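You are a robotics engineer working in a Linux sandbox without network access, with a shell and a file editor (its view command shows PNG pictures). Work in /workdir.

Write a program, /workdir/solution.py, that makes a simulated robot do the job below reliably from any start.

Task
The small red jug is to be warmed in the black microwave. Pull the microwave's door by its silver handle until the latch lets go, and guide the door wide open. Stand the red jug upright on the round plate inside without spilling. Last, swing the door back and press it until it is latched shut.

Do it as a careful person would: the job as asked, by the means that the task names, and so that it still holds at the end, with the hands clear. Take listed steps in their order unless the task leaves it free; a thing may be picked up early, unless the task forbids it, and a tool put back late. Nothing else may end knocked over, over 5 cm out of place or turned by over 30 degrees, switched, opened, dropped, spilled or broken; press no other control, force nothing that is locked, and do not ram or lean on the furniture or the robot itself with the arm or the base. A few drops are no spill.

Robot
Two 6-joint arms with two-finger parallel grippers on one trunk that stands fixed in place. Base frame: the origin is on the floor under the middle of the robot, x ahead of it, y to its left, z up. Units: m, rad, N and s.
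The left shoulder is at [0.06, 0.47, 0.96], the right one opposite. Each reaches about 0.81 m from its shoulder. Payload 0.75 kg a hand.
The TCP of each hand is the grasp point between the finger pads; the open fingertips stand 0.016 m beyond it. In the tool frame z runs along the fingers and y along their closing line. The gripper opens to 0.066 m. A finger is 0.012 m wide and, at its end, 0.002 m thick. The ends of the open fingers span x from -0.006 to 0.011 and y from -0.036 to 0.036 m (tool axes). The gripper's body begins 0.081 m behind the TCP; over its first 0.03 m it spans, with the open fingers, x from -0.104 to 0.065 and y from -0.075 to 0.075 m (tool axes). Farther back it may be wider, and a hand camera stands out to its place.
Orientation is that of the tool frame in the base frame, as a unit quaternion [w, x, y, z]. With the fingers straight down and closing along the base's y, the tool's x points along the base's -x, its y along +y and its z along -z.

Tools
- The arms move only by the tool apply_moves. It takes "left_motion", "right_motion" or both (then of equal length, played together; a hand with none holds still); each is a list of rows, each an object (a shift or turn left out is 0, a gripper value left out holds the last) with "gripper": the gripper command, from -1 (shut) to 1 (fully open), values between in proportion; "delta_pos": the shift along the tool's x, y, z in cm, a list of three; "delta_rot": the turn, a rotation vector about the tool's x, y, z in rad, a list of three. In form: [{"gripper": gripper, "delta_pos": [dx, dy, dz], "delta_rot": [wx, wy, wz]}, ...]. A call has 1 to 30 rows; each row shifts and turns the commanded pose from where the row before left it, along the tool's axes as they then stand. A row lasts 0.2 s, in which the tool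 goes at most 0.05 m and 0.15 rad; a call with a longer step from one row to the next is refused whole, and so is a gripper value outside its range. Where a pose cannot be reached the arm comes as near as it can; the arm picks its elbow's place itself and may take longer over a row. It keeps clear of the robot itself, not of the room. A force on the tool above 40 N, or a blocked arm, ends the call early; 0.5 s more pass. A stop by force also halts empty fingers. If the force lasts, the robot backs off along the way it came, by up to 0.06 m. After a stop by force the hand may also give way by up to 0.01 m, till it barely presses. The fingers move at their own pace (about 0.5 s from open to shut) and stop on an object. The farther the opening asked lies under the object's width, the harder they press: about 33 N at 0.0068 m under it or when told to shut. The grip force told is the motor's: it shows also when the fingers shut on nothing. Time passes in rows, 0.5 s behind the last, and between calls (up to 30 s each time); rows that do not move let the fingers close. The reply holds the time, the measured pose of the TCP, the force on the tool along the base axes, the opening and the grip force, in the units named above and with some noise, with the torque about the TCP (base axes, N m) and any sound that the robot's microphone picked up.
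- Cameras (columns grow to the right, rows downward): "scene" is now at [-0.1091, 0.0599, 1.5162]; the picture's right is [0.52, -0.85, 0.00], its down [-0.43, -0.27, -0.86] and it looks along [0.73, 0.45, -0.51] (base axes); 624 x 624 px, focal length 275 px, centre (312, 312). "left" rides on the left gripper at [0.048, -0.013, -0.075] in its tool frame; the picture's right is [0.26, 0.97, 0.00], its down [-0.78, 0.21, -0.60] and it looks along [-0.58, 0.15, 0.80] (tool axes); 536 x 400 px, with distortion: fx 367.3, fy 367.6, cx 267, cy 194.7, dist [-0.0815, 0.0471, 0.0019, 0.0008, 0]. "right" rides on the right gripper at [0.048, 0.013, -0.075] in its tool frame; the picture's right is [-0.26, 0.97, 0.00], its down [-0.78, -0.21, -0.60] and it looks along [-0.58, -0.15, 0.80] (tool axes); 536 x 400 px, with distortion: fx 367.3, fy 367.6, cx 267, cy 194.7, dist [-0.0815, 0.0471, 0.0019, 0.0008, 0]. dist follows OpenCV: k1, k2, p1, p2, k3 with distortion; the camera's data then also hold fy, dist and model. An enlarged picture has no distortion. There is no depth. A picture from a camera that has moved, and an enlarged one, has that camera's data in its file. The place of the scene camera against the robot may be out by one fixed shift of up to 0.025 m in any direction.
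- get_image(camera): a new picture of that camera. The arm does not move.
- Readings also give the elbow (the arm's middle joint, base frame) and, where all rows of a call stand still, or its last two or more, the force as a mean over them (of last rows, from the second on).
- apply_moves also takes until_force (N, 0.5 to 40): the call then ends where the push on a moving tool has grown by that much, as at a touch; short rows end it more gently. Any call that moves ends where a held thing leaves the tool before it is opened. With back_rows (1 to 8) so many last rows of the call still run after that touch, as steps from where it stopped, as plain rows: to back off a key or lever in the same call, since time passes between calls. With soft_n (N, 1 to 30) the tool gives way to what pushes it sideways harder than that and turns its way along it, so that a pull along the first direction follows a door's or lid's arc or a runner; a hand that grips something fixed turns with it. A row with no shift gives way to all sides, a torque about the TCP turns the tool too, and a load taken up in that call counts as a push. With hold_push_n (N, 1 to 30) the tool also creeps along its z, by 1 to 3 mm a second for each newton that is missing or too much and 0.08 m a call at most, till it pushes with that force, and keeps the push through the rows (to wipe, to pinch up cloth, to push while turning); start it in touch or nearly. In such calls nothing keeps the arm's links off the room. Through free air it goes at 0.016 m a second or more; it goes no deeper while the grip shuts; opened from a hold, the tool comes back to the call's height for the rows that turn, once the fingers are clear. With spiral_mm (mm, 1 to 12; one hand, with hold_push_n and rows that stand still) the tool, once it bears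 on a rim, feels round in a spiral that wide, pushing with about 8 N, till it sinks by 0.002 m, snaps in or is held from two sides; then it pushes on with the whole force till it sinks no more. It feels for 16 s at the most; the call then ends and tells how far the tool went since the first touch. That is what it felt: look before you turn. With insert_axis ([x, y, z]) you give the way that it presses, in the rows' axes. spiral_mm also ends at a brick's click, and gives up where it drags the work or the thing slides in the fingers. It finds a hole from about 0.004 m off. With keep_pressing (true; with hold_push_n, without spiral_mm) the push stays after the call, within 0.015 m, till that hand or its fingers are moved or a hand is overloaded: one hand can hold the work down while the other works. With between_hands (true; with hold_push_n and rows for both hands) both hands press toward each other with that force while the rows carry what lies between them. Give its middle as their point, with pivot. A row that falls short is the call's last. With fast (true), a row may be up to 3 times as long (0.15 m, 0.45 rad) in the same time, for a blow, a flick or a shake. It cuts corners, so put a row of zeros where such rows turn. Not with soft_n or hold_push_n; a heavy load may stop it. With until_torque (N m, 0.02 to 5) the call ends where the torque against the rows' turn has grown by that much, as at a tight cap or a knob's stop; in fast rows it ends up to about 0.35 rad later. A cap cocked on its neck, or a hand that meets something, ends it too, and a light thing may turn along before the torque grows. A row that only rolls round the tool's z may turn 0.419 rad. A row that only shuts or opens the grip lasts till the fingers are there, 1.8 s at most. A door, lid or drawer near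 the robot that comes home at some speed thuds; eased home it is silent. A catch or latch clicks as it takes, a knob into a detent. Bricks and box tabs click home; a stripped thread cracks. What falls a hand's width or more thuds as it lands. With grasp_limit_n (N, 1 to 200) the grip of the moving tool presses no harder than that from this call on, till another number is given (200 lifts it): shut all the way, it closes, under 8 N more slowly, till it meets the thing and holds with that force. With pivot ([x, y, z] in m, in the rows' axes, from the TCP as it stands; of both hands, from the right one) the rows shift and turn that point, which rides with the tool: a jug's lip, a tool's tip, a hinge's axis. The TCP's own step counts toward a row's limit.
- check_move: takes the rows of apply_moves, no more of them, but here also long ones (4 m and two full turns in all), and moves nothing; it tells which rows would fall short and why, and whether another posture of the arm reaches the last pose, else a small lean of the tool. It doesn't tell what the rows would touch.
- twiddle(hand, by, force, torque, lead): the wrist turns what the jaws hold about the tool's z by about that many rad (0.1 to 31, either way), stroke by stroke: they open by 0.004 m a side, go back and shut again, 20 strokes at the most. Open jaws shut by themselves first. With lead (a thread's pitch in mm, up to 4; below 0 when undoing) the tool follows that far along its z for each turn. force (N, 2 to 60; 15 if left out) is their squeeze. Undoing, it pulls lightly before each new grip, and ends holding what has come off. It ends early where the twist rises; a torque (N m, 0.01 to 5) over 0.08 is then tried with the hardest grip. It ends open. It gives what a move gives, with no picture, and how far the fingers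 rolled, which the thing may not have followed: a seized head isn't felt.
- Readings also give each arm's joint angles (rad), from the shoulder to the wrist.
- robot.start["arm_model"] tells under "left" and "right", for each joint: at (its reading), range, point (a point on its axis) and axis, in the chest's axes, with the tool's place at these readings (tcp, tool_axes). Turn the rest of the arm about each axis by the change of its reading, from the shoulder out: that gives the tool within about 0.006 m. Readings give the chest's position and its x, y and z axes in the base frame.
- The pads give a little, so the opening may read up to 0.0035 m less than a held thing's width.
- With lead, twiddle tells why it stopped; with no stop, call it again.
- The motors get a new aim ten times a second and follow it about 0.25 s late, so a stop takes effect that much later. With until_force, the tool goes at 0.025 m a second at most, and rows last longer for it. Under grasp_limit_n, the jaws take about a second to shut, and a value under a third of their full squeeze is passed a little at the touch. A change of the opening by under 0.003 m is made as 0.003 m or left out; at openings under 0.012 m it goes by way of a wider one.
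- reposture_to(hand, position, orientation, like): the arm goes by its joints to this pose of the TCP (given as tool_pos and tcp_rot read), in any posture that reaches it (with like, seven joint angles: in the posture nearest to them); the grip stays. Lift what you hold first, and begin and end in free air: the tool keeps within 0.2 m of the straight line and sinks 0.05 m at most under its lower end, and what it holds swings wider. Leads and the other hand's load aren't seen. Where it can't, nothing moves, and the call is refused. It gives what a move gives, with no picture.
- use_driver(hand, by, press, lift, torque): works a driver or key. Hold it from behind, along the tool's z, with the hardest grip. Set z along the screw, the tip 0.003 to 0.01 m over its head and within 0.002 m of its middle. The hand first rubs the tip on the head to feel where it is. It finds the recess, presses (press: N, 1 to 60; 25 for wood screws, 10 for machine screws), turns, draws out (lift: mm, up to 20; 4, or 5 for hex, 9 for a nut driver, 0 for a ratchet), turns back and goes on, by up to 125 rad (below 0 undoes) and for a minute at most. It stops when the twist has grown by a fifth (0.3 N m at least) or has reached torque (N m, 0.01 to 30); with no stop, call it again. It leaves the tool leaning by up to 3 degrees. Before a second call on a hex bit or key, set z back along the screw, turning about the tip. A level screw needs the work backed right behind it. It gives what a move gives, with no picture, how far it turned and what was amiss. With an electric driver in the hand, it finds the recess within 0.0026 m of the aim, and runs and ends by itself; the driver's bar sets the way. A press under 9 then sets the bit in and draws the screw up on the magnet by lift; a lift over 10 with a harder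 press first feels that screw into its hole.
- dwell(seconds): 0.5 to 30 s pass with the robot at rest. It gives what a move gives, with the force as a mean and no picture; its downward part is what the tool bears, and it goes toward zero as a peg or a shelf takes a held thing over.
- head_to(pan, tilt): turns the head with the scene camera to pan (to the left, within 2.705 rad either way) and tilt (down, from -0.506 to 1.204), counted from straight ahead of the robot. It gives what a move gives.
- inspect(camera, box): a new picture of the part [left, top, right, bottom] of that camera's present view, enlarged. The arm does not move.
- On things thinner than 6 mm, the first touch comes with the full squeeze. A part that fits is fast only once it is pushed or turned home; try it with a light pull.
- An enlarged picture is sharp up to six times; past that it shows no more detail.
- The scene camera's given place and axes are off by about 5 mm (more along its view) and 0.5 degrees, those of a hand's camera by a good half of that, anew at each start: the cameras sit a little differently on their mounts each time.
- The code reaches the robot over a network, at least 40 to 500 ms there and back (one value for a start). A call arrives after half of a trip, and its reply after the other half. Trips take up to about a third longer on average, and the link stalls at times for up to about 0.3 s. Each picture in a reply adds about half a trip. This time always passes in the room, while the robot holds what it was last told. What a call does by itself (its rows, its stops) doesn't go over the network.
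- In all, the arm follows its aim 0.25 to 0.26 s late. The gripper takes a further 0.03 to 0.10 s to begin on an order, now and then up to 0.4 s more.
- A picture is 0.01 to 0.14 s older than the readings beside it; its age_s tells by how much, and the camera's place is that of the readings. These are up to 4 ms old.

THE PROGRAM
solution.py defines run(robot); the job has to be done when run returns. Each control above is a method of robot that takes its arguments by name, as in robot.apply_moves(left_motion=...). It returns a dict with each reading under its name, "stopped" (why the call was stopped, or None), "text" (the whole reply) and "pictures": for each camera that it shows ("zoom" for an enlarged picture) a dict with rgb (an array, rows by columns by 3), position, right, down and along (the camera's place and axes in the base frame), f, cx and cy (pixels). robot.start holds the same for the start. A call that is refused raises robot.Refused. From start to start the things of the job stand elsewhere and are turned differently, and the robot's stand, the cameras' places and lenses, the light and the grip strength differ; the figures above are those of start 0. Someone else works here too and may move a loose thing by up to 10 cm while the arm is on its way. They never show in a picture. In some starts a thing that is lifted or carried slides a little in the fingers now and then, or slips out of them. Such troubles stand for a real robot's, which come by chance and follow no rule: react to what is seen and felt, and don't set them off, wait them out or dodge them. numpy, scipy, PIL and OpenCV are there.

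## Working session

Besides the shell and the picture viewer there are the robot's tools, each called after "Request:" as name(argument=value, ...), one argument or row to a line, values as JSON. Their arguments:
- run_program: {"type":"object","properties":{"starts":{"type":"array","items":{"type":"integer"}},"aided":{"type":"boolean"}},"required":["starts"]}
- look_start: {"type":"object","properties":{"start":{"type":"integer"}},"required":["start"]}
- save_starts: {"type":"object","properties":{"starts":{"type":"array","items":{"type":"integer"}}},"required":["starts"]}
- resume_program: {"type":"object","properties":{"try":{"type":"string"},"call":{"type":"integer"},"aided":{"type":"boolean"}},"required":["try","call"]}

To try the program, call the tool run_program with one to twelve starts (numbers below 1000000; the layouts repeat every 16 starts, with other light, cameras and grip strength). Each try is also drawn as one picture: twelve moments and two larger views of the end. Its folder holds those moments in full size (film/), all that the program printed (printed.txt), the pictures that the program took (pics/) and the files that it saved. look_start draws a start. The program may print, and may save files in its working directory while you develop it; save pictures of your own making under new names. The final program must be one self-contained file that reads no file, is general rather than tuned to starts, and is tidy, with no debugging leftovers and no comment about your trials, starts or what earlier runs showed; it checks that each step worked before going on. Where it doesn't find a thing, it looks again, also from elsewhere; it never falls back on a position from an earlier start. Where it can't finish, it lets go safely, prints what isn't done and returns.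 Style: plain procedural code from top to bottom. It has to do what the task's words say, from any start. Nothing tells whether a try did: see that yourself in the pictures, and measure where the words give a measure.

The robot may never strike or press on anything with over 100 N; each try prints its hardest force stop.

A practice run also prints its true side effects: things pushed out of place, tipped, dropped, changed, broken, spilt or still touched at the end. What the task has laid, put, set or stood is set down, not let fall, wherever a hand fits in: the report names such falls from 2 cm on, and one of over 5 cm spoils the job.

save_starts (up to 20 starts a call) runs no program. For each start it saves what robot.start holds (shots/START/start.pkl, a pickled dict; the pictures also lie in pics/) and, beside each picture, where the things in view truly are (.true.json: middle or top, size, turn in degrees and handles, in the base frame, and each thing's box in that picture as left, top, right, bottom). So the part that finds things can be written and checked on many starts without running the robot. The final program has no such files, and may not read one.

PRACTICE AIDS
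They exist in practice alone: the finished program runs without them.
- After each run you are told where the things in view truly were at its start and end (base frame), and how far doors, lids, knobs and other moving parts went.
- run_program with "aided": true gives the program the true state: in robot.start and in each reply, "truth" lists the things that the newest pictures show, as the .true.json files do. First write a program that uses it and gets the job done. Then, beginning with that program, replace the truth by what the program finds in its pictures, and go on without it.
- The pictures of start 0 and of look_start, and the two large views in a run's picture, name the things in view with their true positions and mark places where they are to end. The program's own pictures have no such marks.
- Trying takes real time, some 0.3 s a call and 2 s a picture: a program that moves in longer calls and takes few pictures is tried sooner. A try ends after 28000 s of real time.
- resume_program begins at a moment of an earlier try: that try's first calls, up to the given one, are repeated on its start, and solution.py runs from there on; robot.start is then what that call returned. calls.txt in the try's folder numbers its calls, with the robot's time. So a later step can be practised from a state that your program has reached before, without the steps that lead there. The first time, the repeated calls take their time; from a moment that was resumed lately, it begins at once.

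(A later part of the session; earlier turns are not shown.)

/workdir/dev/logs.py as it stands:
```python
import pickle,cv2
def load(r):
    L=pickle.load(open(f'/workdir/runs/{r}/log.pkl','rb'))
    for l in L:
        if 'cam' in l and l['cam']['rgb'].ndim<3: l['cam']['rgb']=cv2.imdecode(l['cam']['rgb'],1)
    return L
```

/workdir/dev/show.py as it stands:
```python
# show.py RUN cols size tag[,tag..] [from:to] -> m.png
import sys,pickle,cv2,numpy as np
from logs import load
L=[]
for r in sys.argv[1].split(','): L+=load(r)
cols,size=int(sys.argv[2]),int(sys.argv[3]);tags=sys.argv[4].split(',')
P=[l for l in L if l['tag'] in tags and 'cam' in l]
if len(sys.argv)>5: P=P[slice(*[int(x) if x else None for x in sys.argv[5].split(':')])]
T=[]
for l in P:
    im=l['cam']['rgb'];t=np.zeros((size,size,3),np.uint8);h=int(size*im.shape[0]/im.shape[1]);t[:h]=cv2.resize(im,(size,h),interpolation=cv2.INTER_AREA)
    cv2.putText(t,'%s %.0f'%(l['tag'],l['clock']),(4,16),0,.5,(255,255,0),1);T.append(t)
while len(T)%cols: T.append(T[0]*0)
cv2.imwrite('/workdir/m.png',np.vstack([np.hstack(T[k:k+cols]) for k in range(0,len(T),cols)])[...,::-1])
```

Request:
run_program(
  starts=[64,65,66,67,68,69,70,71,73,74,75,76],
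  aided=true,
)

```text
start 64: the program ran to its end; ended at 420 s after 190 calls; force stops 0; side effects: none; picture: runs/037_start64/film.png
truly, at the start (base frame, m): microwave door middle [0.646, 0.436, 1.011], turned to 0.0 degrees (shut 0.0, open 100.0); starter culture jug middle [0.81, 0.18, 1.183], turned 38.0 degrees; microwave time dial middle [0.621, 0.192, 1.017], turned to -0.0 degrees (shut 0.0, open 330.0)
truly, at the end (base frame, m): microwave door middle [0.646, 0.436, 1.011], turned to -0.0 degrees (shut 0.0, open 100.0); starter culture jug middle [0.801, 0.417, 0.945], turned -74.0 degrees; microwave time dial middle [0.621, 0.192, 1.017], turned to -0.0 degrees (shut 0.0, open 330.0)
truly, parts that move: microwave door turns from 0 (shut) to 100 (open) degrees: 0 at the start, 0 to 92 on the way, -0 at the end; microwave time dial turns from 0 (shut) to 330 (open) degrees: -0 at the start, -0 to -0 on the way, -0 at the end; microwave start button slides from 0 (shut) to 2 (open) mm: -0 at the start, -0 to -0 on the way, -0 at the end; microwave stop button slides from 0 (shut) to 2 (open) mm: -0 at the start, -0 to -0 on the way, -0 at the end; rice cooker heat dial turns from 210 (shut) to 0 (open) degrees: 210 at the start, 210 to 210 on the way, 210 at the end; microwave turntable turns from 0 (shut) to 90 (open) degrees: 0 at the start, 0 to 0 on the way, 0 at the end; second sideboard drawer slides from 0 (shut) to 320 (open) mm: 0 at the start, 0 to 0 on the way, 0 at the end; first sideboard drawer slides from 0 (shut) to 320 (open) mm: 0 at the start, 0 to 242.9 on the way, -0 at the end

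start 65: the program ran to its end; ended at 343 s after 190 calls; force stops 1, the hardest at 40 N; side effects: none; picture: runs/037_start65/film.png
truly, at the start (base frame, m): microwave door middle [0.646, 0.536, 1.011], turned to 0.0 degrees (shut 0.0, open 100.0); starter culture jug middle [0.854, 0.368, 1.183], turned -21.0 degrees; microwave plate top [0.826, 0.528, 0.912], turned -90.0 degrees; microwave time dial middle [0.621, 0.292, 1.017], turned to -0.0 degrees (shut 0.0, open 330.0); microwave stop button middle [0.63, 0.314, 0.909], slid to -0.0 (shut 0.0, open 0.002); microwave start button middle [0.63, 0.27, 0.909], slid to -0.0 (shut 0.0, open 0.002)
truly, at the end (base frame, m): microwave door middle [0.646, 0.536, 1.011], turned to -0.0 degrees (shut 0.0, open 100.0); microwave time dial middle [0.621, 0.292, 1.017], turned to -0.0 degrees (shut 0.0, open 330.0)
truly, parts that move: microwave door turns from 0 (shut) to 100 (open) degrees: 0 at the start, 0 to 91.5 on the way, -0 at the end; microwave time dial turns from 0 (shut) to 330 (open) degrees: -0 at the start, -0 to -0 on the way, -0 at the end; microwave stop button slides from 0 (shut) to 2 (open) mm: -0 at the start, -0 to -0 on the way, -0 at the end; microwave start button slides from 0 (shut) to 2 (open) mm: -0 at the start, -0 to -0 on the way, -0 at the end; rice cooker heat dial turns from 210 (shut) to 0 (open) degrees: 210 at the start, 210 to 210 on the way, 210 at the end; microwave turntable turns from 0 (shut) to 90 (open) degrees: 0 at the start, -0.1 to 0 on the way, -0.1 at the end; first sideboard drawer slides from 0 (shut) to 320 (open) mm: 0 at the start, 0 to 229.4 on the way, -0 at the end; second sideboard drawer slides from 0 (shut) to 320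 (open) mm: 0 at the start, 0 to 0 on the way, 0 at the end

start 66: the program ran to its end; ended at 297 s after 161 calls; force stops 6, the hardest at 54 N; side effects: none; picture: runs/037_start66/film.png
truly, at the start (base frame, m): microwave door middle [0.646, 0.436, 1.011], turned to 0.0 degrees (shut 0.0, open 100.0); starter culture jug middle [0.798, 0.177, 1.183], turned 144.0 degrees; microwave time dial middle [0.621, 0.192, 1.017], turned to -0.0 degrees (shut 0.0, open 330.0)
truly, at the end (base frame, m): microwave door middle [0.445, 0.614, 1.011], turned to 91.5 degrees (shut 0.0, open 100.0); starter culture jug middle [0.798, 0.177, 1.183], turned 144.0 degrees; microwave plate top [0.826, 0.428, 0.912], turned -90.0 degrees; microwave time dial middle [0.621, 0.192, 1.017], turned to -0.0 degrees (shut 0.0, open 330.0)
truly, parts that move: microwave door turns from 0 (shut) to 100 (open) degrees: 0 at the start, 0 to 91.5 on the way, 91.5 at the end; microwave time dial turns from 0 (shut) to 330 (open) degrees: -0 at the start, -0 to -0 on the way, -0 at the end; microwave start button slides from 0 (shut) to 2 (open) mm: -0 at the start, -0 to -0 on the way, -0 at the end; microwave stop button slides from 0 (shut) to 2 (open) mm: -0 at the start, -0 to -0 on the way, -0 at the end; microwave turntable turns from 0 (shut) to 90 (open) degrees: 0 at the start, 0 to 0 on the way, 0 at the end; rice cooker heat dial turns from 210 (shut) to 0 (open) degrees: 210 at the start, 210 to 210 on the way, 210 at the end; second sideboard drawer slides from 0 (shut) to 320 (open) mm: 0 at the start, 0 to 0 on the way, 0 at the end; first sideboard drawer slides from 0 (shut) to 320 (open) mm: 0 at the start, 0 to 239.1 on the way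, -0 at the end
Not done: standing the jug on the plate and latching the door (the spoon couldn't be picked up).

start 67: the program ran to its end; ended at 223 s after 112 calls; force stops 9, the hardest at 40 N; side effects: none; picture: runs/037_start67/film.png
truly, at the start (base frame, m): microwave door middle [0.646, 0.536, 1.011], turned to 0.0 degrees (shut 0.0, open 100.0); starter culture jug middle [0.818, 0.277, 1.183], turned -17.0 degrees; microwave plate top [0.826, 0.528, 0.912], turned -90.0 degrees; microwave time dial middle [0.621, 0.292, 1.017], turned to -0.0 degrees (shut 0.0, open 330.0); microwave stop button middle [0.63, 0.314, 0.909], slid to -0.0 (shut 0.0, open 0.002); microwave start button middle [0.63, 0.27, 0.909], slid to -0.0 (shut 0.0, open 0.002)
truly, at the end (base frame, m): microwave door middle [0.445, 0.715, 1.011], turned to 91.8 degrees (shut 0.0, open 100.0); starter culture jug middle [0.818, 0.277, 1.183], turned -17.0 degrees; microwave plate top [0.826, 0.528, 0.912], turned -90.0 degrees; microwave time dial middle [0.621, 0.292, 1.017], turned to -0.0 degrees (shut 0.0, open 330.0)
truly, parts that move: microwave door turns from 0 (shut) to 100 (open) degrees: 0 at the start, 0 to 91.8 on the way, 91.8 at the end; microwave time dial turns from 0 (shut) to 330 (open) degrees: -0 at the start, -0 to -0 on the way, -0 at the end; microwave stop button slides from 0 (shut) to 2 (open) mm: -0 at the start, -0 to -0 on the way, -0 at the end; microwave start button slides from 0 (shut) to 2 (open) mm: -0 at the start, -0 to -0 on the way, -0 at the end; microwave turntable turns from 0 (shut) to 90 (open) degrees: 0 at the start, 0 to 0 on the way, 0 at the end; first sideboard drawer slides from 0 (shut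) to 320 (open) mm: 0 at the start, 0 to 111.8 on the way, -0 at the end; rice cooker heat dial turns from 210 (shut) to 0 (open) degrees: 210 at the start, 210 to 210 on the way, 210 at the end; second sideboard drawer slides from 0 (shut) to 320 (open) mm: 0 at the start, 0 to 0 on the way, 0 at the end
Not done: standing the jug on the plate and latching the door (the drawer didn't open).

start 68: the program ran to its end; ended at 195 s after 105 calls; force stops 0; side effects: none; picture: runs/037_start68/film.png
truly, at the start (base frame, m): microwave door middle [0.646, 0.436, 1.011], turned to 0.0 degrees (shut 0.0, open 100.0); starter culture jug middle [0.699, 0.189, 1.183], turned 69.0 degrees; microwave time dial middle [0.621, 0.192, 1.017], turned to -0.0 degrees (shut 0.0, open 330.0)
truly, at the end (base frame, m): microwave door middle [0.646, 0.436, 1.011], turned to -0.0 degrees (shut 0.0, open 100.0); starter culture jug middle [0.795, 0.447, 0.945], turned 78.0 degrees; microwave plate top [0.826, 0.428, 0.912], turned -90.0 degrees
truly, parts that move: microwave door turns from 0 (shut) to 100 (open) degrees: 0 at the start, 0 to 91.7 on the way, -0 at the end; microwave time dial turns from 0 (shut) to 330 (open) degrees: -0 at the start, -0 to -0 on the way, -0 at the end; microwave stop button slides from 0 (shut) to 2 (open) mm: -0 at the start, -0 to -0 on the way, -0 at the end; microwave start button slides from 0 (shut) to 2 (open) mm: -0 at the start, -0 to -0 on the way, -0 at the end; microwave turntable turns from 0 (shut) to 90 (open) degrees: 0 at the start, 0 to 0.2 on the way, 0.2 at the end; rice cooker heat dial turns from 210 (shut) to 0 (open) degrees: 210 at the start, 210 to 210 on the way, 210 at the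 end; second sideboard drawer slides from 0 (shut) to 320 (open) mm: 0 at the start, 0 to 0 on the way, 0 at the end; first sideboard drawer slides from 0 (shut) to 320 (open) mm: 0 at the start, 0 to 0 on the way, 0 at the end

start 69: the program ran to its end; ended at 276 s after 150 calls; force stops 0; side effects: none; picture: runs/037_start69/film.png
truly, at the start (base frame, m): microwave door middle [0.646, 0.436, 1.011], turned to 0.0 degrees (shut 0.0, open 100.0); starter culture jug middle [0.833, 0.187, 1.183], turned 143.0 degrees; microwave time dial middle [0.621, 0.192, 1.017], turned to -0.0 degrees (shut 0.0, open 330.0)
truly, at the end (base frame, m): microwave door middle [0.445, 0.615, 1.011], turned to 92.0 degrees (shut 0.0, open 100.0); starter culture jug middle [0.833, 0.187, 1.183], turned 143.0 degrees; microwave plate top [0.826, 0.428, 0.912], turned -90.0 degrees
truly, parts that move: microwave door turns from 0 (shut) to 100 (open) degrees: 0 at the start, 0 to 92 on the way, 92 at the end; microwave time dial turns from 0 (shut) to 330 (open) degrees: -0 at the start, -0 to -0 on the way, -0 at the end; microwave start button slides from 0 (shut) to 2 (open) mm: -0 at the start, -0 to -0 on the way, -0 at the end; microwave stop button slides from 0 (shut) to 2 (open) mm: -0 at the start, -0 to -0 on the way, -0 at the end; microwave turntable turns from 0 (shut) to 90 (open) degrees: 0 at the start, 0 to 0 on the way, 0 at the end; rice cooker heat dial turns from 210 (shut) to 0 (open) degrees: 210 at the start, 210 to 210 on the way, 210 at the end; second sideboard drawer slides from 0 (shut) to 320 (open) mm: 0 at the start, 0 to 0 on the way, 0 at the end; first sideboard drawer slides from 0 (shut) to 320 (open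) mm: 0 at the start, 0 to 235.1 on the way, -0 at the end
Not done: standing the jug on the plate and latching the door (the jug wasn't seen by both cameras).

start 70: the program ran to its end; ended at 210 s after 147 calls; force stops 8, the hardest at 59 N; side effects: none; picture: runs/037_start70/film.png
truly, at the start (base frame, m): microwave door middle [0.646, 0.436, 1.011], turned to 0.0 degrees (shut 0.0, open 100.0); starter culture jug middle [0.779, 0.248, 1.183], turned -148.0 degrees
truly, at the end (base frame, m): microwave door middle [0.445, 0.614, 1.011], turned to 91.5 degrees (shut 0.0, open 100.0); starter culture jug middle [0.779, 0.248, 1.183], turned -148.0 degrees; microwave plate top [0.826, 0.428, 0.912], turned -90.0 degrees; microwave time dial middle [0.621, 0.192, 1.017], turned to -0.0 degrees (shut 0.0, open 330.0)
truly, parts that move: microwave door turns from 0 (shut) to 100 (open) degrees: 0 at the start, 0 to 91.5 on the way, 91.5 at the end; microwave time dial turns from 0 (shut) to 330 (open) degrees: -0 at the start, -0 to -0 on the way, -0 at the end; microwave start button slides from 0 (shut) to 2 (open) mm: -0 at the start, -0 to -0 on the way, -0 at the end; microwave stop button slides from 0 (shut) to 2 (open) mm: -0 at the start, -0 to -0 on the way, -0 at the end; rice cooker heat dial turns from 210 (shut) to 0 (open) degrees: 210 at the start, 210 to 210 on the way, 210 at the end; microwave turntable turns from 0 (shut) to 90 (open) degrees: 0 at the start, 0 to 0 on the way, 0 at the end; second sideboard drawer slides from 0 (shut) to 320 (open) mm: 0 at the start, 0 to 0 on the way, 0 at the end; first sideboard drawer slides from 0 (shut) to 320 (open) mm: 0 at the start, 0 to 238.2 on the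 way, -0 at the end
Not done: standing the jug on the plate and latching the door (the spoon couldn't be picked up).

start 71: the program ran to its end; ended at 177 s after 105 calls; force stops 0; side effects: best spoon was pushed out of place; picture: runs/037_start71/film.png
truly, at the start (base frame, m): microwave door middle [0.646, 0.536, 1.011], turned to 0.0 degrees (shut 0.0, open 100.0); starter culture jug middle [0.771, 0.392, 1.183], turned 109.0 degrees; microwave time dial middle [0.621, 0.292, 1.017], turned to -0.0 degrees (shut 0.0, open 330.0); microwave stop button middle [0.63, 0.314, 0.909], slid to -0.0 (shut 0.0, open 0.002); microwave start button middle [0.63, 0.27, 0.909], slid to -0.0 (shut 0.0, open 0.002)
truly, at the end (base frame, m): microwave door middle [0.445, 0.714, 1.011], turned to 91.6 degrees (shut 0.0, open 100.0); starter culture jug middle [0.771, 0.392, 1.183], turned 109.0 degrees; microwave plate top [0.826, 0.528, 0.912], turned -90.0 degrees; microwave time dial middle [0.621, 0.292, 1.017], turned to -0.0 degrees (shut 0.0, open 330.0)
truly, parts that move: microwave door turns from 0 (shut) to 100 (open) degrees: 0 at the start, 0 to 91.6 on the way, 91.6 at the end; microwave time dial turns from 0 (shut) to 330 (open) degrees: -0 at the start, -0 to -0 on the way, -0 at the end; microwave stop button slides from 0 (shut) to 2 (open) mm: -0 at the start, -0 to -0 on the way, -0 at the end; microwave start button slides from 0 (shut) to 2 (open) mm: -0 at the start, -0 to -0 on the way, -0 at the end; microwave turntable turns from 0 (shut) to 90 (open) degrees: 0 at the start, 0 to 0 on the way, 0 at the end; rice cooker heat dial turns from 210 (shut) to 0 (open) degrees: 210 at the start, 210 to 210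 on the way, 210 at the end; second sideboard drawer slides from 0 (shut) to 320 (open) mm: 0 at the start, 0 to 0 on the way, 0 at the end; first sideboard drawer slides from 0 (shut) to 320 (open) mm: 0 at the start, 0 to 237.5 on the way, 0.4 at the end
Not done: standing the jug on the plate and latching the door (the spoon wasn't found again).
Not done: putting the spoon back (the spoon wasn't found again).

start 73: the program ran to its end; ended at 321 s after 180 calls; force stops 0; side effects: best spoon tipped; best spoon was pushed out of place; picture: runs/037_start73/film.png
truly, at the start (base frame, m): microwave door middle [0.646, 0.436, 1.011], turned to 0.0 degrees (shut 0.0, open 100.0); starter culture jug middle [0.84, 0.246, 1.183], turned -146.0 degrees; microwave time dial middle [0.621, 0.192, 1.017], turned to -0.0 degrees (shut 0.0, open 330.0)
truly, at the end (base frame, m): microwave door middle [0.445, 0.616, 1.011], turned to 92.1 degrees (shut 0.0, open 100.0); starter culture jug middle [0.84, 0.246, 1.183], turned -146.0 degrees; microwave plate top [0.826, 0.428, 0.912], turned -90.0 degrees
truly, parts that move: microwave door turns from 0 (shut) to 100 (open) degrees: 0 at the start, 0 to 92.1 on the way, 92.1 at the end; microwave time dial turns from 0 (shut) to 330 (open) degrees: -0 at the start, -0 to -0 on the way, -0 at the end; microwave stop button slides from 0 (shut) to 2 (open) mm: -0 at the start, -0 to -0 on the way, -0 at the end; microwave start button slides from 0 (shut) to 2 (open) mm: -0 at the start, -0 to -0 on the way, -0 at the end; rice cooker heat dial turns from 210 (shut) to 0 (open) degrees: 210 at the start, 210 to 210 on the way, 210 at the end; microwave turntable turns from 0 (shut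) to 90 (open) degrees: 0 at the start, 0 to 0 on the way, 0 at the end; second sideboard drawer slides from 0 (shut) to 320 (open) mm: 0 at the start, 0 to 0 on the way, 0 at the end; first sideboard drawer slides from 0 (shut) to 320 (open) mm: 0 at the start, 0 to 236.4 on the way, 0.3 at the end
Not done: standing the jug on the plate and latching the door (the spoon wasn't found again).
Not done: putting the spoon back (the spoon wasn't found again).

start 74: the program ran to its end; ended at 334 s after 184 calls; force stops 0; side effects: none; picture: runs/037_start74/film.png
truly, at the start (base frame, m): microwave door middle [0.646, 0.536, 1.011], turned to 0.0 degrees (shut 0.0, open 100.0); starter culture jug middle [0.842, 0.296, 1.183], turned 49.0 degrees; microwave time dial middle [0.621, 0.292, 1.017], turned to -0.0 degrees (shut 0.0, open 330.0); microwave stop button middle [0.63, 0.314, 0.909], slid to -0.0 (shut 0.0, open 0.002); microwave start button middle [0.63, 0.27, 0.909], slid to -0.0 (shut 0.0, open 0.002)
truly, at the end (base frame, m): microwave door middle [0.646, 0.536, 1.011], turned to -0.0 degrees (shut 0.0, open 100.0); starter culture jug middle [0.798, 0.502, 0.945], turned -92.0 degrees; microwave time dial middle [0.621, 0.292, 1.017], turned to -0.0 degrees (shut 0.0, open 330.0)
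truly, parts that move: microwave door turns from 0 (shut) to 100 (open) degrees: 0 at the start, 0 to 91.8 on the way, -0 at the end; microwave time dial turns from 0 (shut) to 330 (open) degrees: -0 at the start, -0 to -0 on the way, -0 at the end; microwave stop button slides from 0 (shut) to 2 (open) mm: -0 at the start, -0 to -0 on the way, -0 at the end; microwave start button slides from 0 (shut) to 2 (open) mm: -0 at the start, -0 to -0 on the way, -0 at the end; rice cooker heat dial turns from 210 (shut) to 0 (open) degrees: 210 at the start, 210 to 210 on the way, 210 at the end; microwave turntable turns from 0 (shut) to 90 (open) degrees: 0 at the start, 0 to 0.1 on the way, 0.1 at the end; second sideboard drawer slides from 0 (shut) to 320 (open) mm: 0 at the start, 0 to 0 on the way, 0 at the end; first sideboard drawer slides from 0 (shut) to 320 (open) mm: 0 at the start, 0 to 235.4 on the way, -0 at the end

start 75: the program ran to its end; ended at 303 s after 177 calls; force stops 0; side effects: none; picture: runs/037_start75/film.png
truly, at the start (base frame, m): microwave door middle [0.646, 0.536, 1.011], turned to 0.0 degrees (shut 0.0, open 100.0); starter culture jug middle [0.788, 0.308, 1.183], turned 134.0 degrees
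truly, at the end (base frame, m): microwave door middle [0.646, 0.536, 1.011], turned to 0.0 degrees (shut 0.0, open 100.0); starter culture jug middle [0.789, 0.536, 0.945], turned 90.0 degrees; microwave time dial middle [0.621, 0.292, 1.017], turned to -0.0 degrees (shut 0.0, open 330.0)
truly, parts that move: microwave door turns from 0 (shut) to 100 (open) degrees: 0 at the start, 0 to 91.3 on the way, 0 at the end; microwave time dial turns from 0 (shut) to 330 (open) degrees: -0 at the start, -0 to -0 on the way, -0 at the end; microwave start button slides from 0 (shut) to 2 (open) mm: -0 at the start, -0 to -0 on the way, -0 at the end; microwave stop button slides from 0 (shut) to 2 (open) mm: -0 at the start, -0 to -0 on the way, -0 at the end; microwave turntable turns from 0 (shut) to 90 (open) degrees: 0 at the start, 0 to 0.1 on the way, 0.1 at the end; rice cooker heat dial turns from 210 (shut) to 0 (open) degrees: 210 at the start, 210 to 210 on the way, 210 at the end; second sideboard drawer slides from 0 (shut) to 320 (open) mm: 0 at the start, 0 to 0 on the way, 0 at the end; first sideboard drawer slides from 0 (shut) to 320 (open) mm: 0 at the start, 0 to 229 on the way, -0 at the end

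start 76: the program ran to its end; ended at 968 s after 664 calls; force stops 2, the hardest at 40 N; side effects: none; picture: runs/037_start76/film.png
truly, at the start (base frame, m): microwave door middle [0.646, 0.436, 1.011], turned to 0.0 degrees (shut 0.0, open 100.0); starter culture jug middle [0.861, 0.221, 1.183], turned -124.0 degrees; microwave time dial middle [0.621, 0.192, 1.017], turned to -0.0 degrees (shut 0.0, open 330.0)
truly, at the end (base frame, m): microwave door middle [0.445, 0.614, 1.011], turned to 91.5 degrees (shut 0.0, open 100.0); starter culture jug middle [0.864, 0.499, 1.183], turned 154.0 degrees; microwave plate top [0.826, 0.428, 0.912], turned -90.0 degrees
truly, parts that move: microwave door turns from 0 (shut) to 100 (open) degrees: 0 at the start, 0 to 91.5 on the way, 91.5 at the end; microwave time dial turns from 0 (shut) to 330 (open) degrees: -0 at the start, -0 to -0 on the way, -0 at the end; microwave stop button slides from 0 (shut) to 2 (open) mm: -0 at the start, -0 to -0 on the way, -0 at the end; microwave start button slides from 0 (shut) to 2 (open) mm: -0 at the start, -0 to -0 on the way, -0 at the end; microwave turntable turns from 0 (shut) to 90 (open) degrees: 0 at the start, 0 to 0 on the way, 0 at the end; rice cooker heat dial turns from 210 (shut) to 0 (open) degrees: 210 at the start, 210 to 210 on the way, 210 at the end; second sideboard drawer slides from 0 (shut) to 320 (open) mm: 0 at the start, 0 to 0 on the way, 0 at the end; first sideboard drawer slides from 0 (shut) to 320 (open) mm: 0 at the start, 0 to 231.7 on the way, 0.1 at the end
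Not done: standing the jug on the plate and latching the door (the jug couldn't be picked up).
```

```bash
cd /workdir/runs; for s in 66 70; do echo == $s; sed -n '/snapshot drawer/,$p' 037_start$s/trace.txt | grep -v -E "^[0-9]+ (settle|afresh)" | cut -c1-150 | head -42; done
```

```text
== 66
123 snapshot drawer
135 down 3 [-1.7217 -1.8448  2.1508] [-10.1, 2.8, 7.2]
136 down 0 [ 1.4224 -1.5799  2.0204] [-4.1, 0.0, 11.1]
137 down -3 [ 1.966  -1.7399  1.9222] [-12.1, 1.5, 19.2]
142 cut stopped in row 10 (left hand): the held thing left the tool; the commanded pose is now the measured one ['stopped in row 10 (left hand): the h
143 leaning (0.0, 23.5) [ 0.0615 -0.0006 -0.0415]
152 spoon 0.49562752 [-0.2548 -0.2512  0.695 ] 1.5
161 cut stopped in row 2 (left hand): the force on the tool passed its limit at 54 N (the readings are from after the stop); the commanded pose is now
163 unsettled 1 19.93 [[-0.1, 0.98, 0.5, -0.0, -0.51, -0.31], [-0.47, -0.61, 0.51, 0.53, 0.16, 0.3]]
166 cut stopped in row 1 (left hand): the force on the tool passed its limit at 40 N (the readings are from after the stop); the commanded pose is now
167 down 3 [15.8566 -2.432  26.8602] [-3.0, 1.1, 3.5]
169 leaning (0.0, 23.2) [ 0.0723 -0.0023 -0.0734]
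178 spoon 0.50007266 [-0.2552 -0.2513  0.695 ] 1.5
187 cut stopped in row 2 (left hand): the force on the tool passed its limit at 48 N (the readings are from after the stop); the commanded pose is now
188 unsettled 1 20.29 [[-0.02, 1.38, 0.67, -0.07, 0.03, 0.0], [-0.38, 0.0, 0.59, 0.0, 0.11, 0.25]]
192 cut stopped in row 1 (left hand): the force on the tool passed its limit at 40 N (the readings are from after the stop); the commanded pose is now
193 down 3 [15.5907 -2.1635 26.8664] [-1.3, 0.0, 6.3]
194 leaning (0.0, 23.5) [ 0.0717 -0.0023 -0.0734]
203 spoon 0.49267295 [-0.2549 -0.2511  0.695 ] 1.5
212 cut stopped in row 2 (left hand): the force on the tool passed its limit at 48 N (the readings are from after the stop); the commanded pose is now
213 unsettled 1 20.51 [[-0.02, 1.38, 0.69, -0.43, 0.0, 0.0], [-0.37, 0.0, 0.69, 0.0, 0.04, 0.33]]
217 cut stopped in row 2 (left hand): the force on the tool passed its limit at 40 N (the readings are from after the stop); the commanded pose is now
218 down 3 [15.7358 -1.4978 26.2031] [-2.3, 1.2, 4.0]
220 leaning (0.0, 23.6) [ 0.072  -0.0014 -0.074 ]
228 spoon 0.5131793 [-0.2552 -0.2513  0.695 ] 1.5
245 unsettled 7 19.71 [[-0.01, 1.43, 1.43, -0.61, 0.62, 0.52], [-1.43, 0.0, 0.49, 0.37, 0.27, 0.96]]
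248 down 3 [29.8534 -5.1971 36.2205] [-5.9, 2.2, 4.8]
249 leaning (0.0, 23.3) [ 0.0886 -0.0049 -0.0628]
258 spoon 0.39948028 [-0.2539 -0.253   0.695 ] 3
261 spoon 0.49592322 [-0.2539 -0.2505  0.695 ] 0
261 FAILED standing the jug on the plate and latching the door the spoon couldn't be picked up
263 spoon 0.413861 [-0.2544 -0.253   0.695 ] 3
263 pull 0.37467512 [-0.9189  1.6203]
280 unsettled 7 9.136 [[-1.13, 1.43, 0.92, 0.33, 1.43, -0.37], [-1.12, 0.0, 0.69, 0.74, 0.69, -0.08]]
283 cut None ["left hand out of reach, approached as far as the arm can: row 8 (row 8: the arm can't take that pose from this posture; short by 0.019 
288 pushed 0 [-0.0065  0.0026 -0.009 ] [-23.2, 4.5, 11.9] 
289 pushed -0.005 [-0.0005  0.0023 -0.0093] [-22.1, 5.6, 12.0] 
290 pushed -0.01 [ 0.0021  0.0025 -0.01  ] [-29.7, 5.1, 16.0] heard: click
== 70
93 snapshot drawer
102 down 3 [-0.6144  0.3331  3.3252] [-9.3, 2.0, 8.6]
102 down 0 [0.7487 0.3489 2.2231] [-11.7, 3.3, 13.3]
103 down -3 [2.0323 0.0127 2.2275] [-13.3, 3.4, 19.1]
107 cut stopped in row 9 (left hand): the held thing left the tool; the commanded pose is now the measured one ['stopped in row 9 (left hand): the hel
108 leaning (0.0, 24.3) [ 0.0596 -0.0005 -0.0414]
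114 spoon 0.44240454 [-0.254  -0.2555  0.695 ] 1.5
121 cut stopped in row 2 (left hand): the force on the tool passed its limit at 53 N (the readings are from after the stop); the commanded pose is now
122 unsettled 2 21.02 [[0.12, 1.43, 0.97, 0.06, 0.31, 0.23], [-0.85, -0.41, 0.49, -0.52, -0.18, -0.14]]
124 cut stopped in row 1 (left hand): the force on the tool passed its limit at 40 N (the readings are from after the stop); the commanded pose is now
125 down 3 [14.6868 -1.1247 27.7925] [-3.1, 0.9, 5.1]
126 leaning (0.0, 24.4) [ 0.0708 -0.0026 -0.0723]
132 spoon 0.4331877 [-0.2537 -0.2556  0.695 ] 1.5
140 cut stopped in row 1 (left hand): the force on the tool passed its limit at 56 N (the readings are from after the stop); the commanded pose is now
141 unsettled 2 19.97 [[-0.01, 1.43, 1.34, 0.37, 0.38, 0.23], [-0.95, 0.0, 0.69, 0.43, -0.02, -0.03]]
144 cut stopped in row 1 (left hand): the force on the tool passed its limit at 40 N (the readings are from after the stop); the commanded pose is now
144 down 3 [14.7107 -2.3615 26.3824] [-0.2, -0.3, 3.9]
146 leaning (0.0, 24.0) [ 0.0708 -0.0038 -0.0741]
152 spoon 0.48662844 [-0.2553 -0.2553  0.695 ] 1.5
160 cut stopped in row 1 (left hand): the force on the tool passed its limit at 59 N (the readings are from after the stop); the commanded pose is now
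161 unsettled 2 21.31 [[-0.02, 1.43, 1.38, 0.16, 0.19, 0.63], [-0.72, 0.0, 0.69, -0.06, -0.13, 0.01]]
163 cut stopped in row 1 (left hand): the force on the tool passed its limit at 40 N (the readings are from after the stop); the commanded pose is now
164 down 3 [15.6715 -2.295  26.986 ] [-0.7, 0.4, 8.3]
165 leaning (0.0, 24.1) [ 0.0705 -0.0036 -0.0731]
172 spoon 0.4748434 [-0.2546 -0.2557  0.695 ] 1.5
180 cut stopped in row 1 (left hand): the force on the tool passed its limit at 58 N (the readings are from after the stop); the commanded pose is now
181 unsettled 3 20.04 [[-0.02, 1.43, 1.43, 0.15, 0.45, 0.52], [-1.38, 0.0, 0.62, 0.45, 0.03, 0.0]]
184 cut stopped in row 1 (left hand): the force on the tool passed its limit at 40 N (the readings are from after the stop); the commanded pose is now
184 down 3 [14.7002 -2.6706 26.8856] [-1.0, -0.4, 7.0]
185 leaning (0.0, 23.6) [ 0.0702 -0.0044 -0.0732]
192 spoon 0.44025317 [-0.255  -0.2557  0.695 ] 1.5
192 FAILED standing the jug on the plate and latching the door the spoon couldn't be picked up
193 spoon 0.46309602 [-0.2556 -0.2557  0.695 ] 1.5
193 pull 0.3938773 [-0.6202  1.2819]
202 pushed 0 [-0.0073 -0.0009 -0.0083] [-26.3, 2.8, 12.6] 
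203 pushed -0.005 [-0.003  -0.0008 -0.0084] [-25.1, 2.0, 11.8] 
204 pushed -0.01 [ 0.0022 -0.0008 -0.0087] [-33.3, 3.7, 15.7] heard: click
```

```bash
cd /workdir/runs; for s in 67 69 71 73; do echo == $s; sed -n '/snapshot open/,$p' 037_start$s/trace.txt | grep -v -E "^[0-9]+ (settle|afresh|down)" | sed -E 's/; the commanded pose is now.*\] ([0-9]+) / \1 /' | cut -c1-190 | head -45; done
```

```text
== 67
74 snapshot open
74 jug [ 0.1646 -0.4429  1.15  ] True
84 ahead [0.0052 0.0035 0.    ]
84 yaw 0.2780791 342
84 plan [ 0.1653 -0.4395  1.15  ] 342 0.7581 None None
84 pull 0.50584656 [-0.3394  1.1377]
102 on pull (0.0073, 33.0) [ 0.0012 -0.0011  0.0018]
104 cut stopped in row 3 (left hand): the force on the tool passed its limit at 40 N (the readings are from after the stop) 18 [ 0.0752  0.2688  2.6088 -0.0002  0.1396  1.6455] [ 0.0364  0.6
106 cut stopped in row 3 (left hand): the force on the tool passed its limit at 40 N (the readings are from after the stop) 17 [ 0.0752  0.2688  2.6088 -0.0002  0.1396  1.6455] [ 0.0401  0.6
107 slid 0.02657 (0.0073, 33.0) [1.6, -0.8, 8.4] 
113 pull -1 [0. 0.]
119 pull 0.49936128 [-0.4214  1.3472]
134 on pull (0.007, 32.9) [ 0.002  -0.001   0.0012]
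135 cut stopped in row 3 (left hand): the force on the tool passed its limit at 40 N (the readings are from after the stop) 13 [ 0.0755  0.2688  2.6088 -0.0001  0.1396  1.6458] [ 0.0408  0.5
138 cut stopped in row 3 (left hand): the force on the tool passed its limit at 40 N (the readings are from after the stop) 12 [ 0.0755  0.2688  2.6088 -0.0001  0.1396  1.6458] [ 0.0428  0.5
139 slid 0.05416 (0.007, 33.7) [0.7, -1.1, 9.3] 
145 pull 0.22024424 [13.7962  1.3409]
151 pull 0.49650702 [-1.1344  1.6452]
163 on pull (0.0067, 33.3) [ 0.0026 -0.0001 -0.    ]
164 cut stopped in row 3 (left hand): the force on the tool passed its limit at 40 N (the readings are from after the stop) 12 [ 0.0785  0.2689  2.6086 -0.0001  0.1398  1.6487] [ 0.0471  0.5
167 cut stopped in row 3 (left hand): the force on the tool passed its limit at 40 N (the readings are from after the stop) 11 [ 0.0785  0.2689  2.6086 -0.0001  0.1398  1.6487] [ 0.0467  0.5
168 slid 0.0818 (0.007, 33.0) [-2.7, -0.6, 12.8] 
174 pull 0.23486648 [21.9423  2.3031]
179 pull 0.49816543 [-1.1027  2.4243]
190 on pull (0.007, 33.5) [ 0.0017 -0.0001  0.0007]
191 cut stopped in row 3 (left hand): the force on the tool passed its limit at 40 N (the readings are from after the stop) 12 [ 0.0783  0.2689  2.6086 -0.0001  0.1398  1.6486] [ 0.0491  0.4
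194 cut stopped in row 3 (left hand): the force on the tool passed its limit at 40 N (the readings are from after the stop) 11 [ 0.0783  0.2689  2.6086 -0.0001  0.1398  1.6486] [ 0.0525  0.4
195 slid 0.1103 (0.007, 32.8) [-2.3, -1.8, 10.9] 
201 FAILED standing the jug on the plate and latching the door the drawer didn't open
201 pull 0.48692614 [-0.349   1.6953]
212 pushed 0 [-0.0078  0.0013 -0.0062] [-31.3, 0.7, 15.4] 
213 pushed -0.005 [-0.0034  0.0015 -0.0061] [-30.8, 0.7, 14.6] 
215 cut stopped in row 1 (left hand): the force on the tool passed its limit at 40 N (the readings are from after the stop) 1 [ 0.0335  0.5797  2.0982  0.     -0.5259 -0.    ] [ 0.0363  0.57
216 pushed -0.01 [ 0.0001  0.0024 -0.0083] [0.0, -0.2, 5.7] heard: click
== 69
67 snapshot open
67 jug [ 0.2135 -0.4466  1.15  ] True
76 ahead [-0.008   0.0034  0.    ]
76 yaw 1.1462203 144
76 plan [ 0.2145 -0.4434  1.15  ] 144 0.8404 None None
76 pull 0.50609756 [-0.2415  0.8245]
91 on pull (0.0067, 26.4) [ 0.0011  0.0003 -0.0006]
96 slid 0.2353 (0.0076, 27.6) [16.4, -0.1, -15.8] 
102 pull 0.40065205 [-0.9737  0.1254]
106 spoon 0.5665867 [-0.2348 -0.2511  0.695 ] 1.5
106 snapshot drawer
130 leaning (0.0087, 26.8) [-0.0015 -0.0001  0.0002]
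144 at end [-0.0007  0.0005  0.0001]
151 armed (0.012, 26.8)
151 snapshot armed
151 jug [ 0.2742 -0.4411  1.15  ] True
151 stroke 0.8959 0.8307 0.73 1 26.02 0.0007964
156 ahead None
156 jug [ 0.2746 -0.4407  1.15  ] False
160 jug [ 0.25  -0.441  1.15 ] True
160 stroke 0.873 0.8307 0.695 1 26.91 -0.01238
166 ahead None
166 jug [ 0.2746 -0.4407  1.15  ] False
171 jug [ 0.25  -0.441  1.15 ] True
171 stroke 0.873 0.8307 0.695 1 26.91 -0.01238
174 ahead None
174 jug [ 0.2722 -0.4409  1.15  ] False
178 jug [ 0.25  -0.441  1.15 ] True
178 stroke 0.873 0.8307 0.695 1 26.91 -0.01238
182 ahead None
182 jug [ 0.2746 -0.4407  1.15  ] False
187 jug [ 0.25  -0.441  1.15 ] True
187 stroke 0.873 0.8307 0.695 1 26.91 -0.01238
191 ahead None
191 jug [ 0.271  -0.4411  1.15  ] False
196 jug [ 0.2512 -0.4408  1.15  ] True
196 stroke 0.8741 0.8307 0.7 1 26.37 -0.01241
199 ahead None
199 jug [ 0.2758 -0.4405  1.15  ] False
204 jug [ 0.25  -0.441  1.15 ] True
204 stroke 0.873 0.8307 0.695 1 26.91 -0.01238
208 ahead None
208 snapshot raked
229 laid (0.0115, 26.6) [ 0.0062 -0.0001  0.0022]
236 snapshot laid
== 71
61 snapshot open
61 jug [ 0.1458 -0.3466  1.15  ] True
69 ahead [-0.0044 -0.      0.    ]
69 yaw 3.2155933 114
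69 plan [ 0.1458 -0.3466  1.15  ] 114 0.7233 None None
69 pull 0.48248935 [0.0502 0.6219]
85 on pull (0.0075, 32.7) [-0.0002 -0.0008  0.0012]
89 slid 0.2357 (0.0075, 32.6) [18.5, -3.6, -18.5] 
95 pull 0.3537792 [-0.7205  2.0185]
99 spoon 0.6021731 [-0.2356 -0.2501  0.695 ] 1.5
99 snapshot drawer
119 leaning (0.0084, 32.9) [0.0003 0.0001 0.0021]
130 at end [-0.0008 -0.0006 -0.0006]
139 armed (0.0339, 0.0)
141 spoon 0.07055861 [-0.2136 -0.2097  0.695 ] -7.5
143 spoon 0.10299834 [-0.2558 -0.2833  0.695 ] 3
144 spoon 0.11328628 [-0.2376 -0.2857  0.695 ] 10.5
144 snapshot lost
148 lost
148 lost
148 FAILED standing the jug on the plate and latching the door the spoon wasn't found again
152 spoon 0.117098175 [-0.2397 -0.2866  0.695 ] 10.5
153 spoon 0.10396569 [-0.2571 -0.2845  0.695 ] 4.5
155 spoon 0.115539744 [-0.2309 -0.2367  0.695 ] 10.5
155 snapshot lost
159 lost
159 lost
159 FAILED putting the spoon back the spoon wasn't found again
159 pull 0.35614625 [-0.6224  0.0252]
170 pushed 0 [-0.0048 -0.0008 -0.0054] [-18.9, 0.9, 9.8] 
171 pushed -0.005 [ 0.0004 -0.0006 -0.0057] [-21.2, -1.4, 10.2] heard: click
== 73
68 snapshot open
68 jug [ 0.2246 -0.3669  1.15  ] True
75 ahead [-0.0004 -0.0014  0.    ]
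75 yaw 1.3654842 216
75 plan [ 0.2243 -0.3683  1.15  ] 216 0.826 None None
75 pull 0.49081624 [-0.6659  0.4817]
88 on pull (0.0071, 26.3) [ 0.0007 -0.0005  0.001 ]
93 slid 0.2346 (0.0074, 26.1) [16.5, -5.8, -3.4] 
99 pull 0.36545792 [-0.698  2.222]
102 spoon 0.64099026 [-0.2345 -0.2503  0.695 ] 1.5
102 snapshot drawer
122 leaning (0.0086, 25.8) [0.0005 0.0002 0.0007]
135 at end [ 0.0004  0.0007 -0.0008]
141 armed (0.0128, 25.9)
141 snapshot armed
141 jug [ 0.2246 -0.3669  1.15  ] True
141 stroke 0.826 0.8294 0.665 1 22.55 0.05147
146 ahead [-0.0008 -0.0014  0.    ]
157 lane (0.0125, 26.1) [ 0.0011 -0.0008 -0.0023]
175 swept (0.0125, 26.5) [ 0.0023 -0.0016 -0.0035]
182 jug [ 0.2246 -0.3669  1.15  ] True
182 stroke 0.826 0.8294 0.665 1 22.55 0.05147
186 ahead None
186 jug [ 0.2246 -0.3669  1.15  ] False
190 jug [ 0.2246 -0.3669  1.15  ] True
190 stroke 0.826 0.8294 0.665 1 22.55 0.05147
194 ahead None
194 jug [ 0.2246 -0.3669  1.15  ] False
197 jug [ 0.2246 -0.3669  1.15  ] True
197 stroke 0.826 0.8294 0.665 1 22.55 0.05147
201 ahead None
201 jug [ 0.2246 -0.3669  1.15  ] False
205 jug [ 0.2246 -0.3669  1.15  ] True
205 stroke 0.826 0.8294 0.665 1 22.55 0.05147
209 ahead None
209 jug [ 0.2246 -0.3669  1.15  ] False
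213 jug [ 0.2246 -0.3669  1.15  ] True
213 stroke 0.826 0.8294 0.665 1 22.55 0.05147
216 ahead None
216 jug [ 0.2246 -0.3669  1.15  ] False
220 jug [ 0.2246 -0.3669  1.15  ] True
220 stroke 0.826 0.8294 0.665 1 22.55 0.05147
223 ahead None
223 snapshot raked
244 laid (0.0127, 26.2) [ 0.01   -0.0018  0.0017]
```

```bash
cd /workdir/dev; python3 - <<'E'
from logs import load
import numpy as np,pickle
np.set_printoptions(precision=3,suppress=True,linewidth=200)
for s in (64,65,66,69,70,71,73,74,75,76):
    r='037_start%d'%s;L=load(r);st=pickle.load(open(f'/workdir/runs/{r}/state_drawer.pkl','rb'))
    off=np.r_[st['shoulder'][:2]-[.06,.47],0];print('==',s,st['drawer'].round(4));n=0
    for l in L:
        if l['tag'] in('leaning','at end','armed','laid','lost','lane','swept') or (l['tag']=='spoon' and n>0):
            n+=1
            if n>9: break
            t=[(x['name'],(x['centre']+off).round(3).tolist(),x['yaw'],x['tilt'],x['foot_top_z']) for x in (l['truth'] or []) if x['name']=='best spoon']
            print(' ',l['tag'],round(l['clock']),l['shown'][:1],t)
E
```

```text
== 64 0.243
  leaning 147 ((0.0086, 33.1),) []
  at end 165 (array([-0.002, -0.001, -0.001]),) []
  armed 173 ((0.0122, 33.0),) []
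  lane 188 ((0.0122, 33.1),) []
  swept 205 ((0.0122, 32.9),) []
  laid 236 ((0.0109, 32.6),) []
  spoon 357 (np.float32(0.42690387),) []
== 65 0.2305
  leaning 124 ((0.0084, 32.8),) []
  at end 136 (array([-0.   ,  0.   , -0.001]),) []
  armed 142 ((0.0114, 34.4),) []
  lane 153 ((0.0114, 31.9),) []
  swept 166 ((0.0111, 32.6),) []
  laid 192 ((0.0099, 33.1),) []
  spoon 288 (np.float32(0.51832575),) []
== 66 0.2377
  leaning 143 ((0.0, 23.5),) []
  spoon 152 (np.float32(0.49562752),) []
  leaning 169 ((0.0, 23.2),) []
  spoon 178 (np.float32(0.50007266),) []
  leaning 194 ((0.0, 23.5),) []
  spoon 203 (np.float32(0.49267295),) []
  leaning 220 ((0.0, 23.6),) []
  spoon 228 (np.float32(0.5131793),) []
  leaning 249 ((0.0, 23.3),) []
== 69 0.2354
  leaning 130 ((0.0087, 26.8),) []
  at end 144 (array([-0.001,  0.   ,  0.   ]),) []
  armed 151 ((0.012, 26.8),) []
  laid 229 ((0.0115, 26.6),) []
  spoon 251 (np.float32(0.47456136),) []
== 70 0.2366
  leaning 108 ((0.0, 24.3),) []
  spoon 114 (np.float32(0.44240454),) []
  leaning 126 ((0.0, 24.4),) []
  spoon 132 (np.float32(0.4331877),) []
  leaning 146 ((0.0, 24.0),) []
  spoon 152 (np.float32(0.48662844),) []
  leaning 165 ((0.0, 24.1),) []
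  spoon 172 (np.float32(0.4748434),) []
  leaning 185 ((0.0, 23.6),) []
== 71 0.2377
  leaning 119 ((0.0084, 32.9),) []
  at end 130 (array([-0.001, -0.001, -0.001]),) []
  armed 139 ((0.0339, 0.0),) []
  spoon 141 (np.float32(0.07055861),) []
  spoon 143 (np.float32(0.10299834),) []
  spoon 144 (np.float32(0.11328628),) []
  lost 148 () []
  lost 148 () []
  spoon 152 (np.float32(0.117098175),) []
== 73 0.2368
  leaning 122 ((0.0086, 25.8),) []
  at end 135 (array([ 0.   ,  0.001, -0.001]),) []
  armed 141 ((0.0128, 25.9),) []
  lane 157 ((0.0125, 26.1),) []
  swept 175 ((0.0125, 26.5),) []
  laid 244 ((0.0127, 26.2),) []
  spoon 258 (np.float32(0.39008093),) []
  spoon 260 (np.float32(0.40178677),) []
  leaning 272 ((0.0, 19.0),) []
== 74 0.2356
  leaning 118 ((0.0087, 32.9),) []
  at end 128 (array([-0.001,  0.   , -0.001]),) []
  armed 134 ((0.012, 32.5),) []
  lane 148 ((0.012, 33.9),) []
  swept 163 ((0.012, 33.1),) []
  laid 187 ((0.0108, 33.6),) []
  spoon 285 (np.float32(0.45706946),) []
== 75 0.2289
  leaning 108 ((0.0084, 29.1),) []
  at end 118 (array([ 0.001, -0.001, -0.001]),) []
  armed 124 ((0.012, 29.0),) []
  lane 137 ((0.012, 28.8),) []
  swept 147 ((0.012, 28.8),) []
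  laid 170 ((0.0108, 28.6),) []
  spoon 255 (np.float32(0.4503421),) []
== 76 0.2328
  leaning 125 ((0.0086, 33.0),) []
  at end 137 (array([-0.001,  0.   , -0.   ]),) []
  armed 143 ((0.0122, 33.0),) []
  lane 155 ((0.0122, 32.4),) []
  swept 175 ((0.0122, 32.9),) []
  laid 210 ((0.0115, 33.3),) []
  spoon 224 (np.float32(0.46828812),) []
  leaning 248 ((0.0086, 32.9),) []
  at end 261 (array([-0.002, -0.   , -0.   ]),) []
```

```bash
cd /workdir/dev; python3 show.py 037_start71,037_start73 5 360 leaning,"at end",armed,lost,lane,swept,laid 0:15
```

```text
(no output)
```

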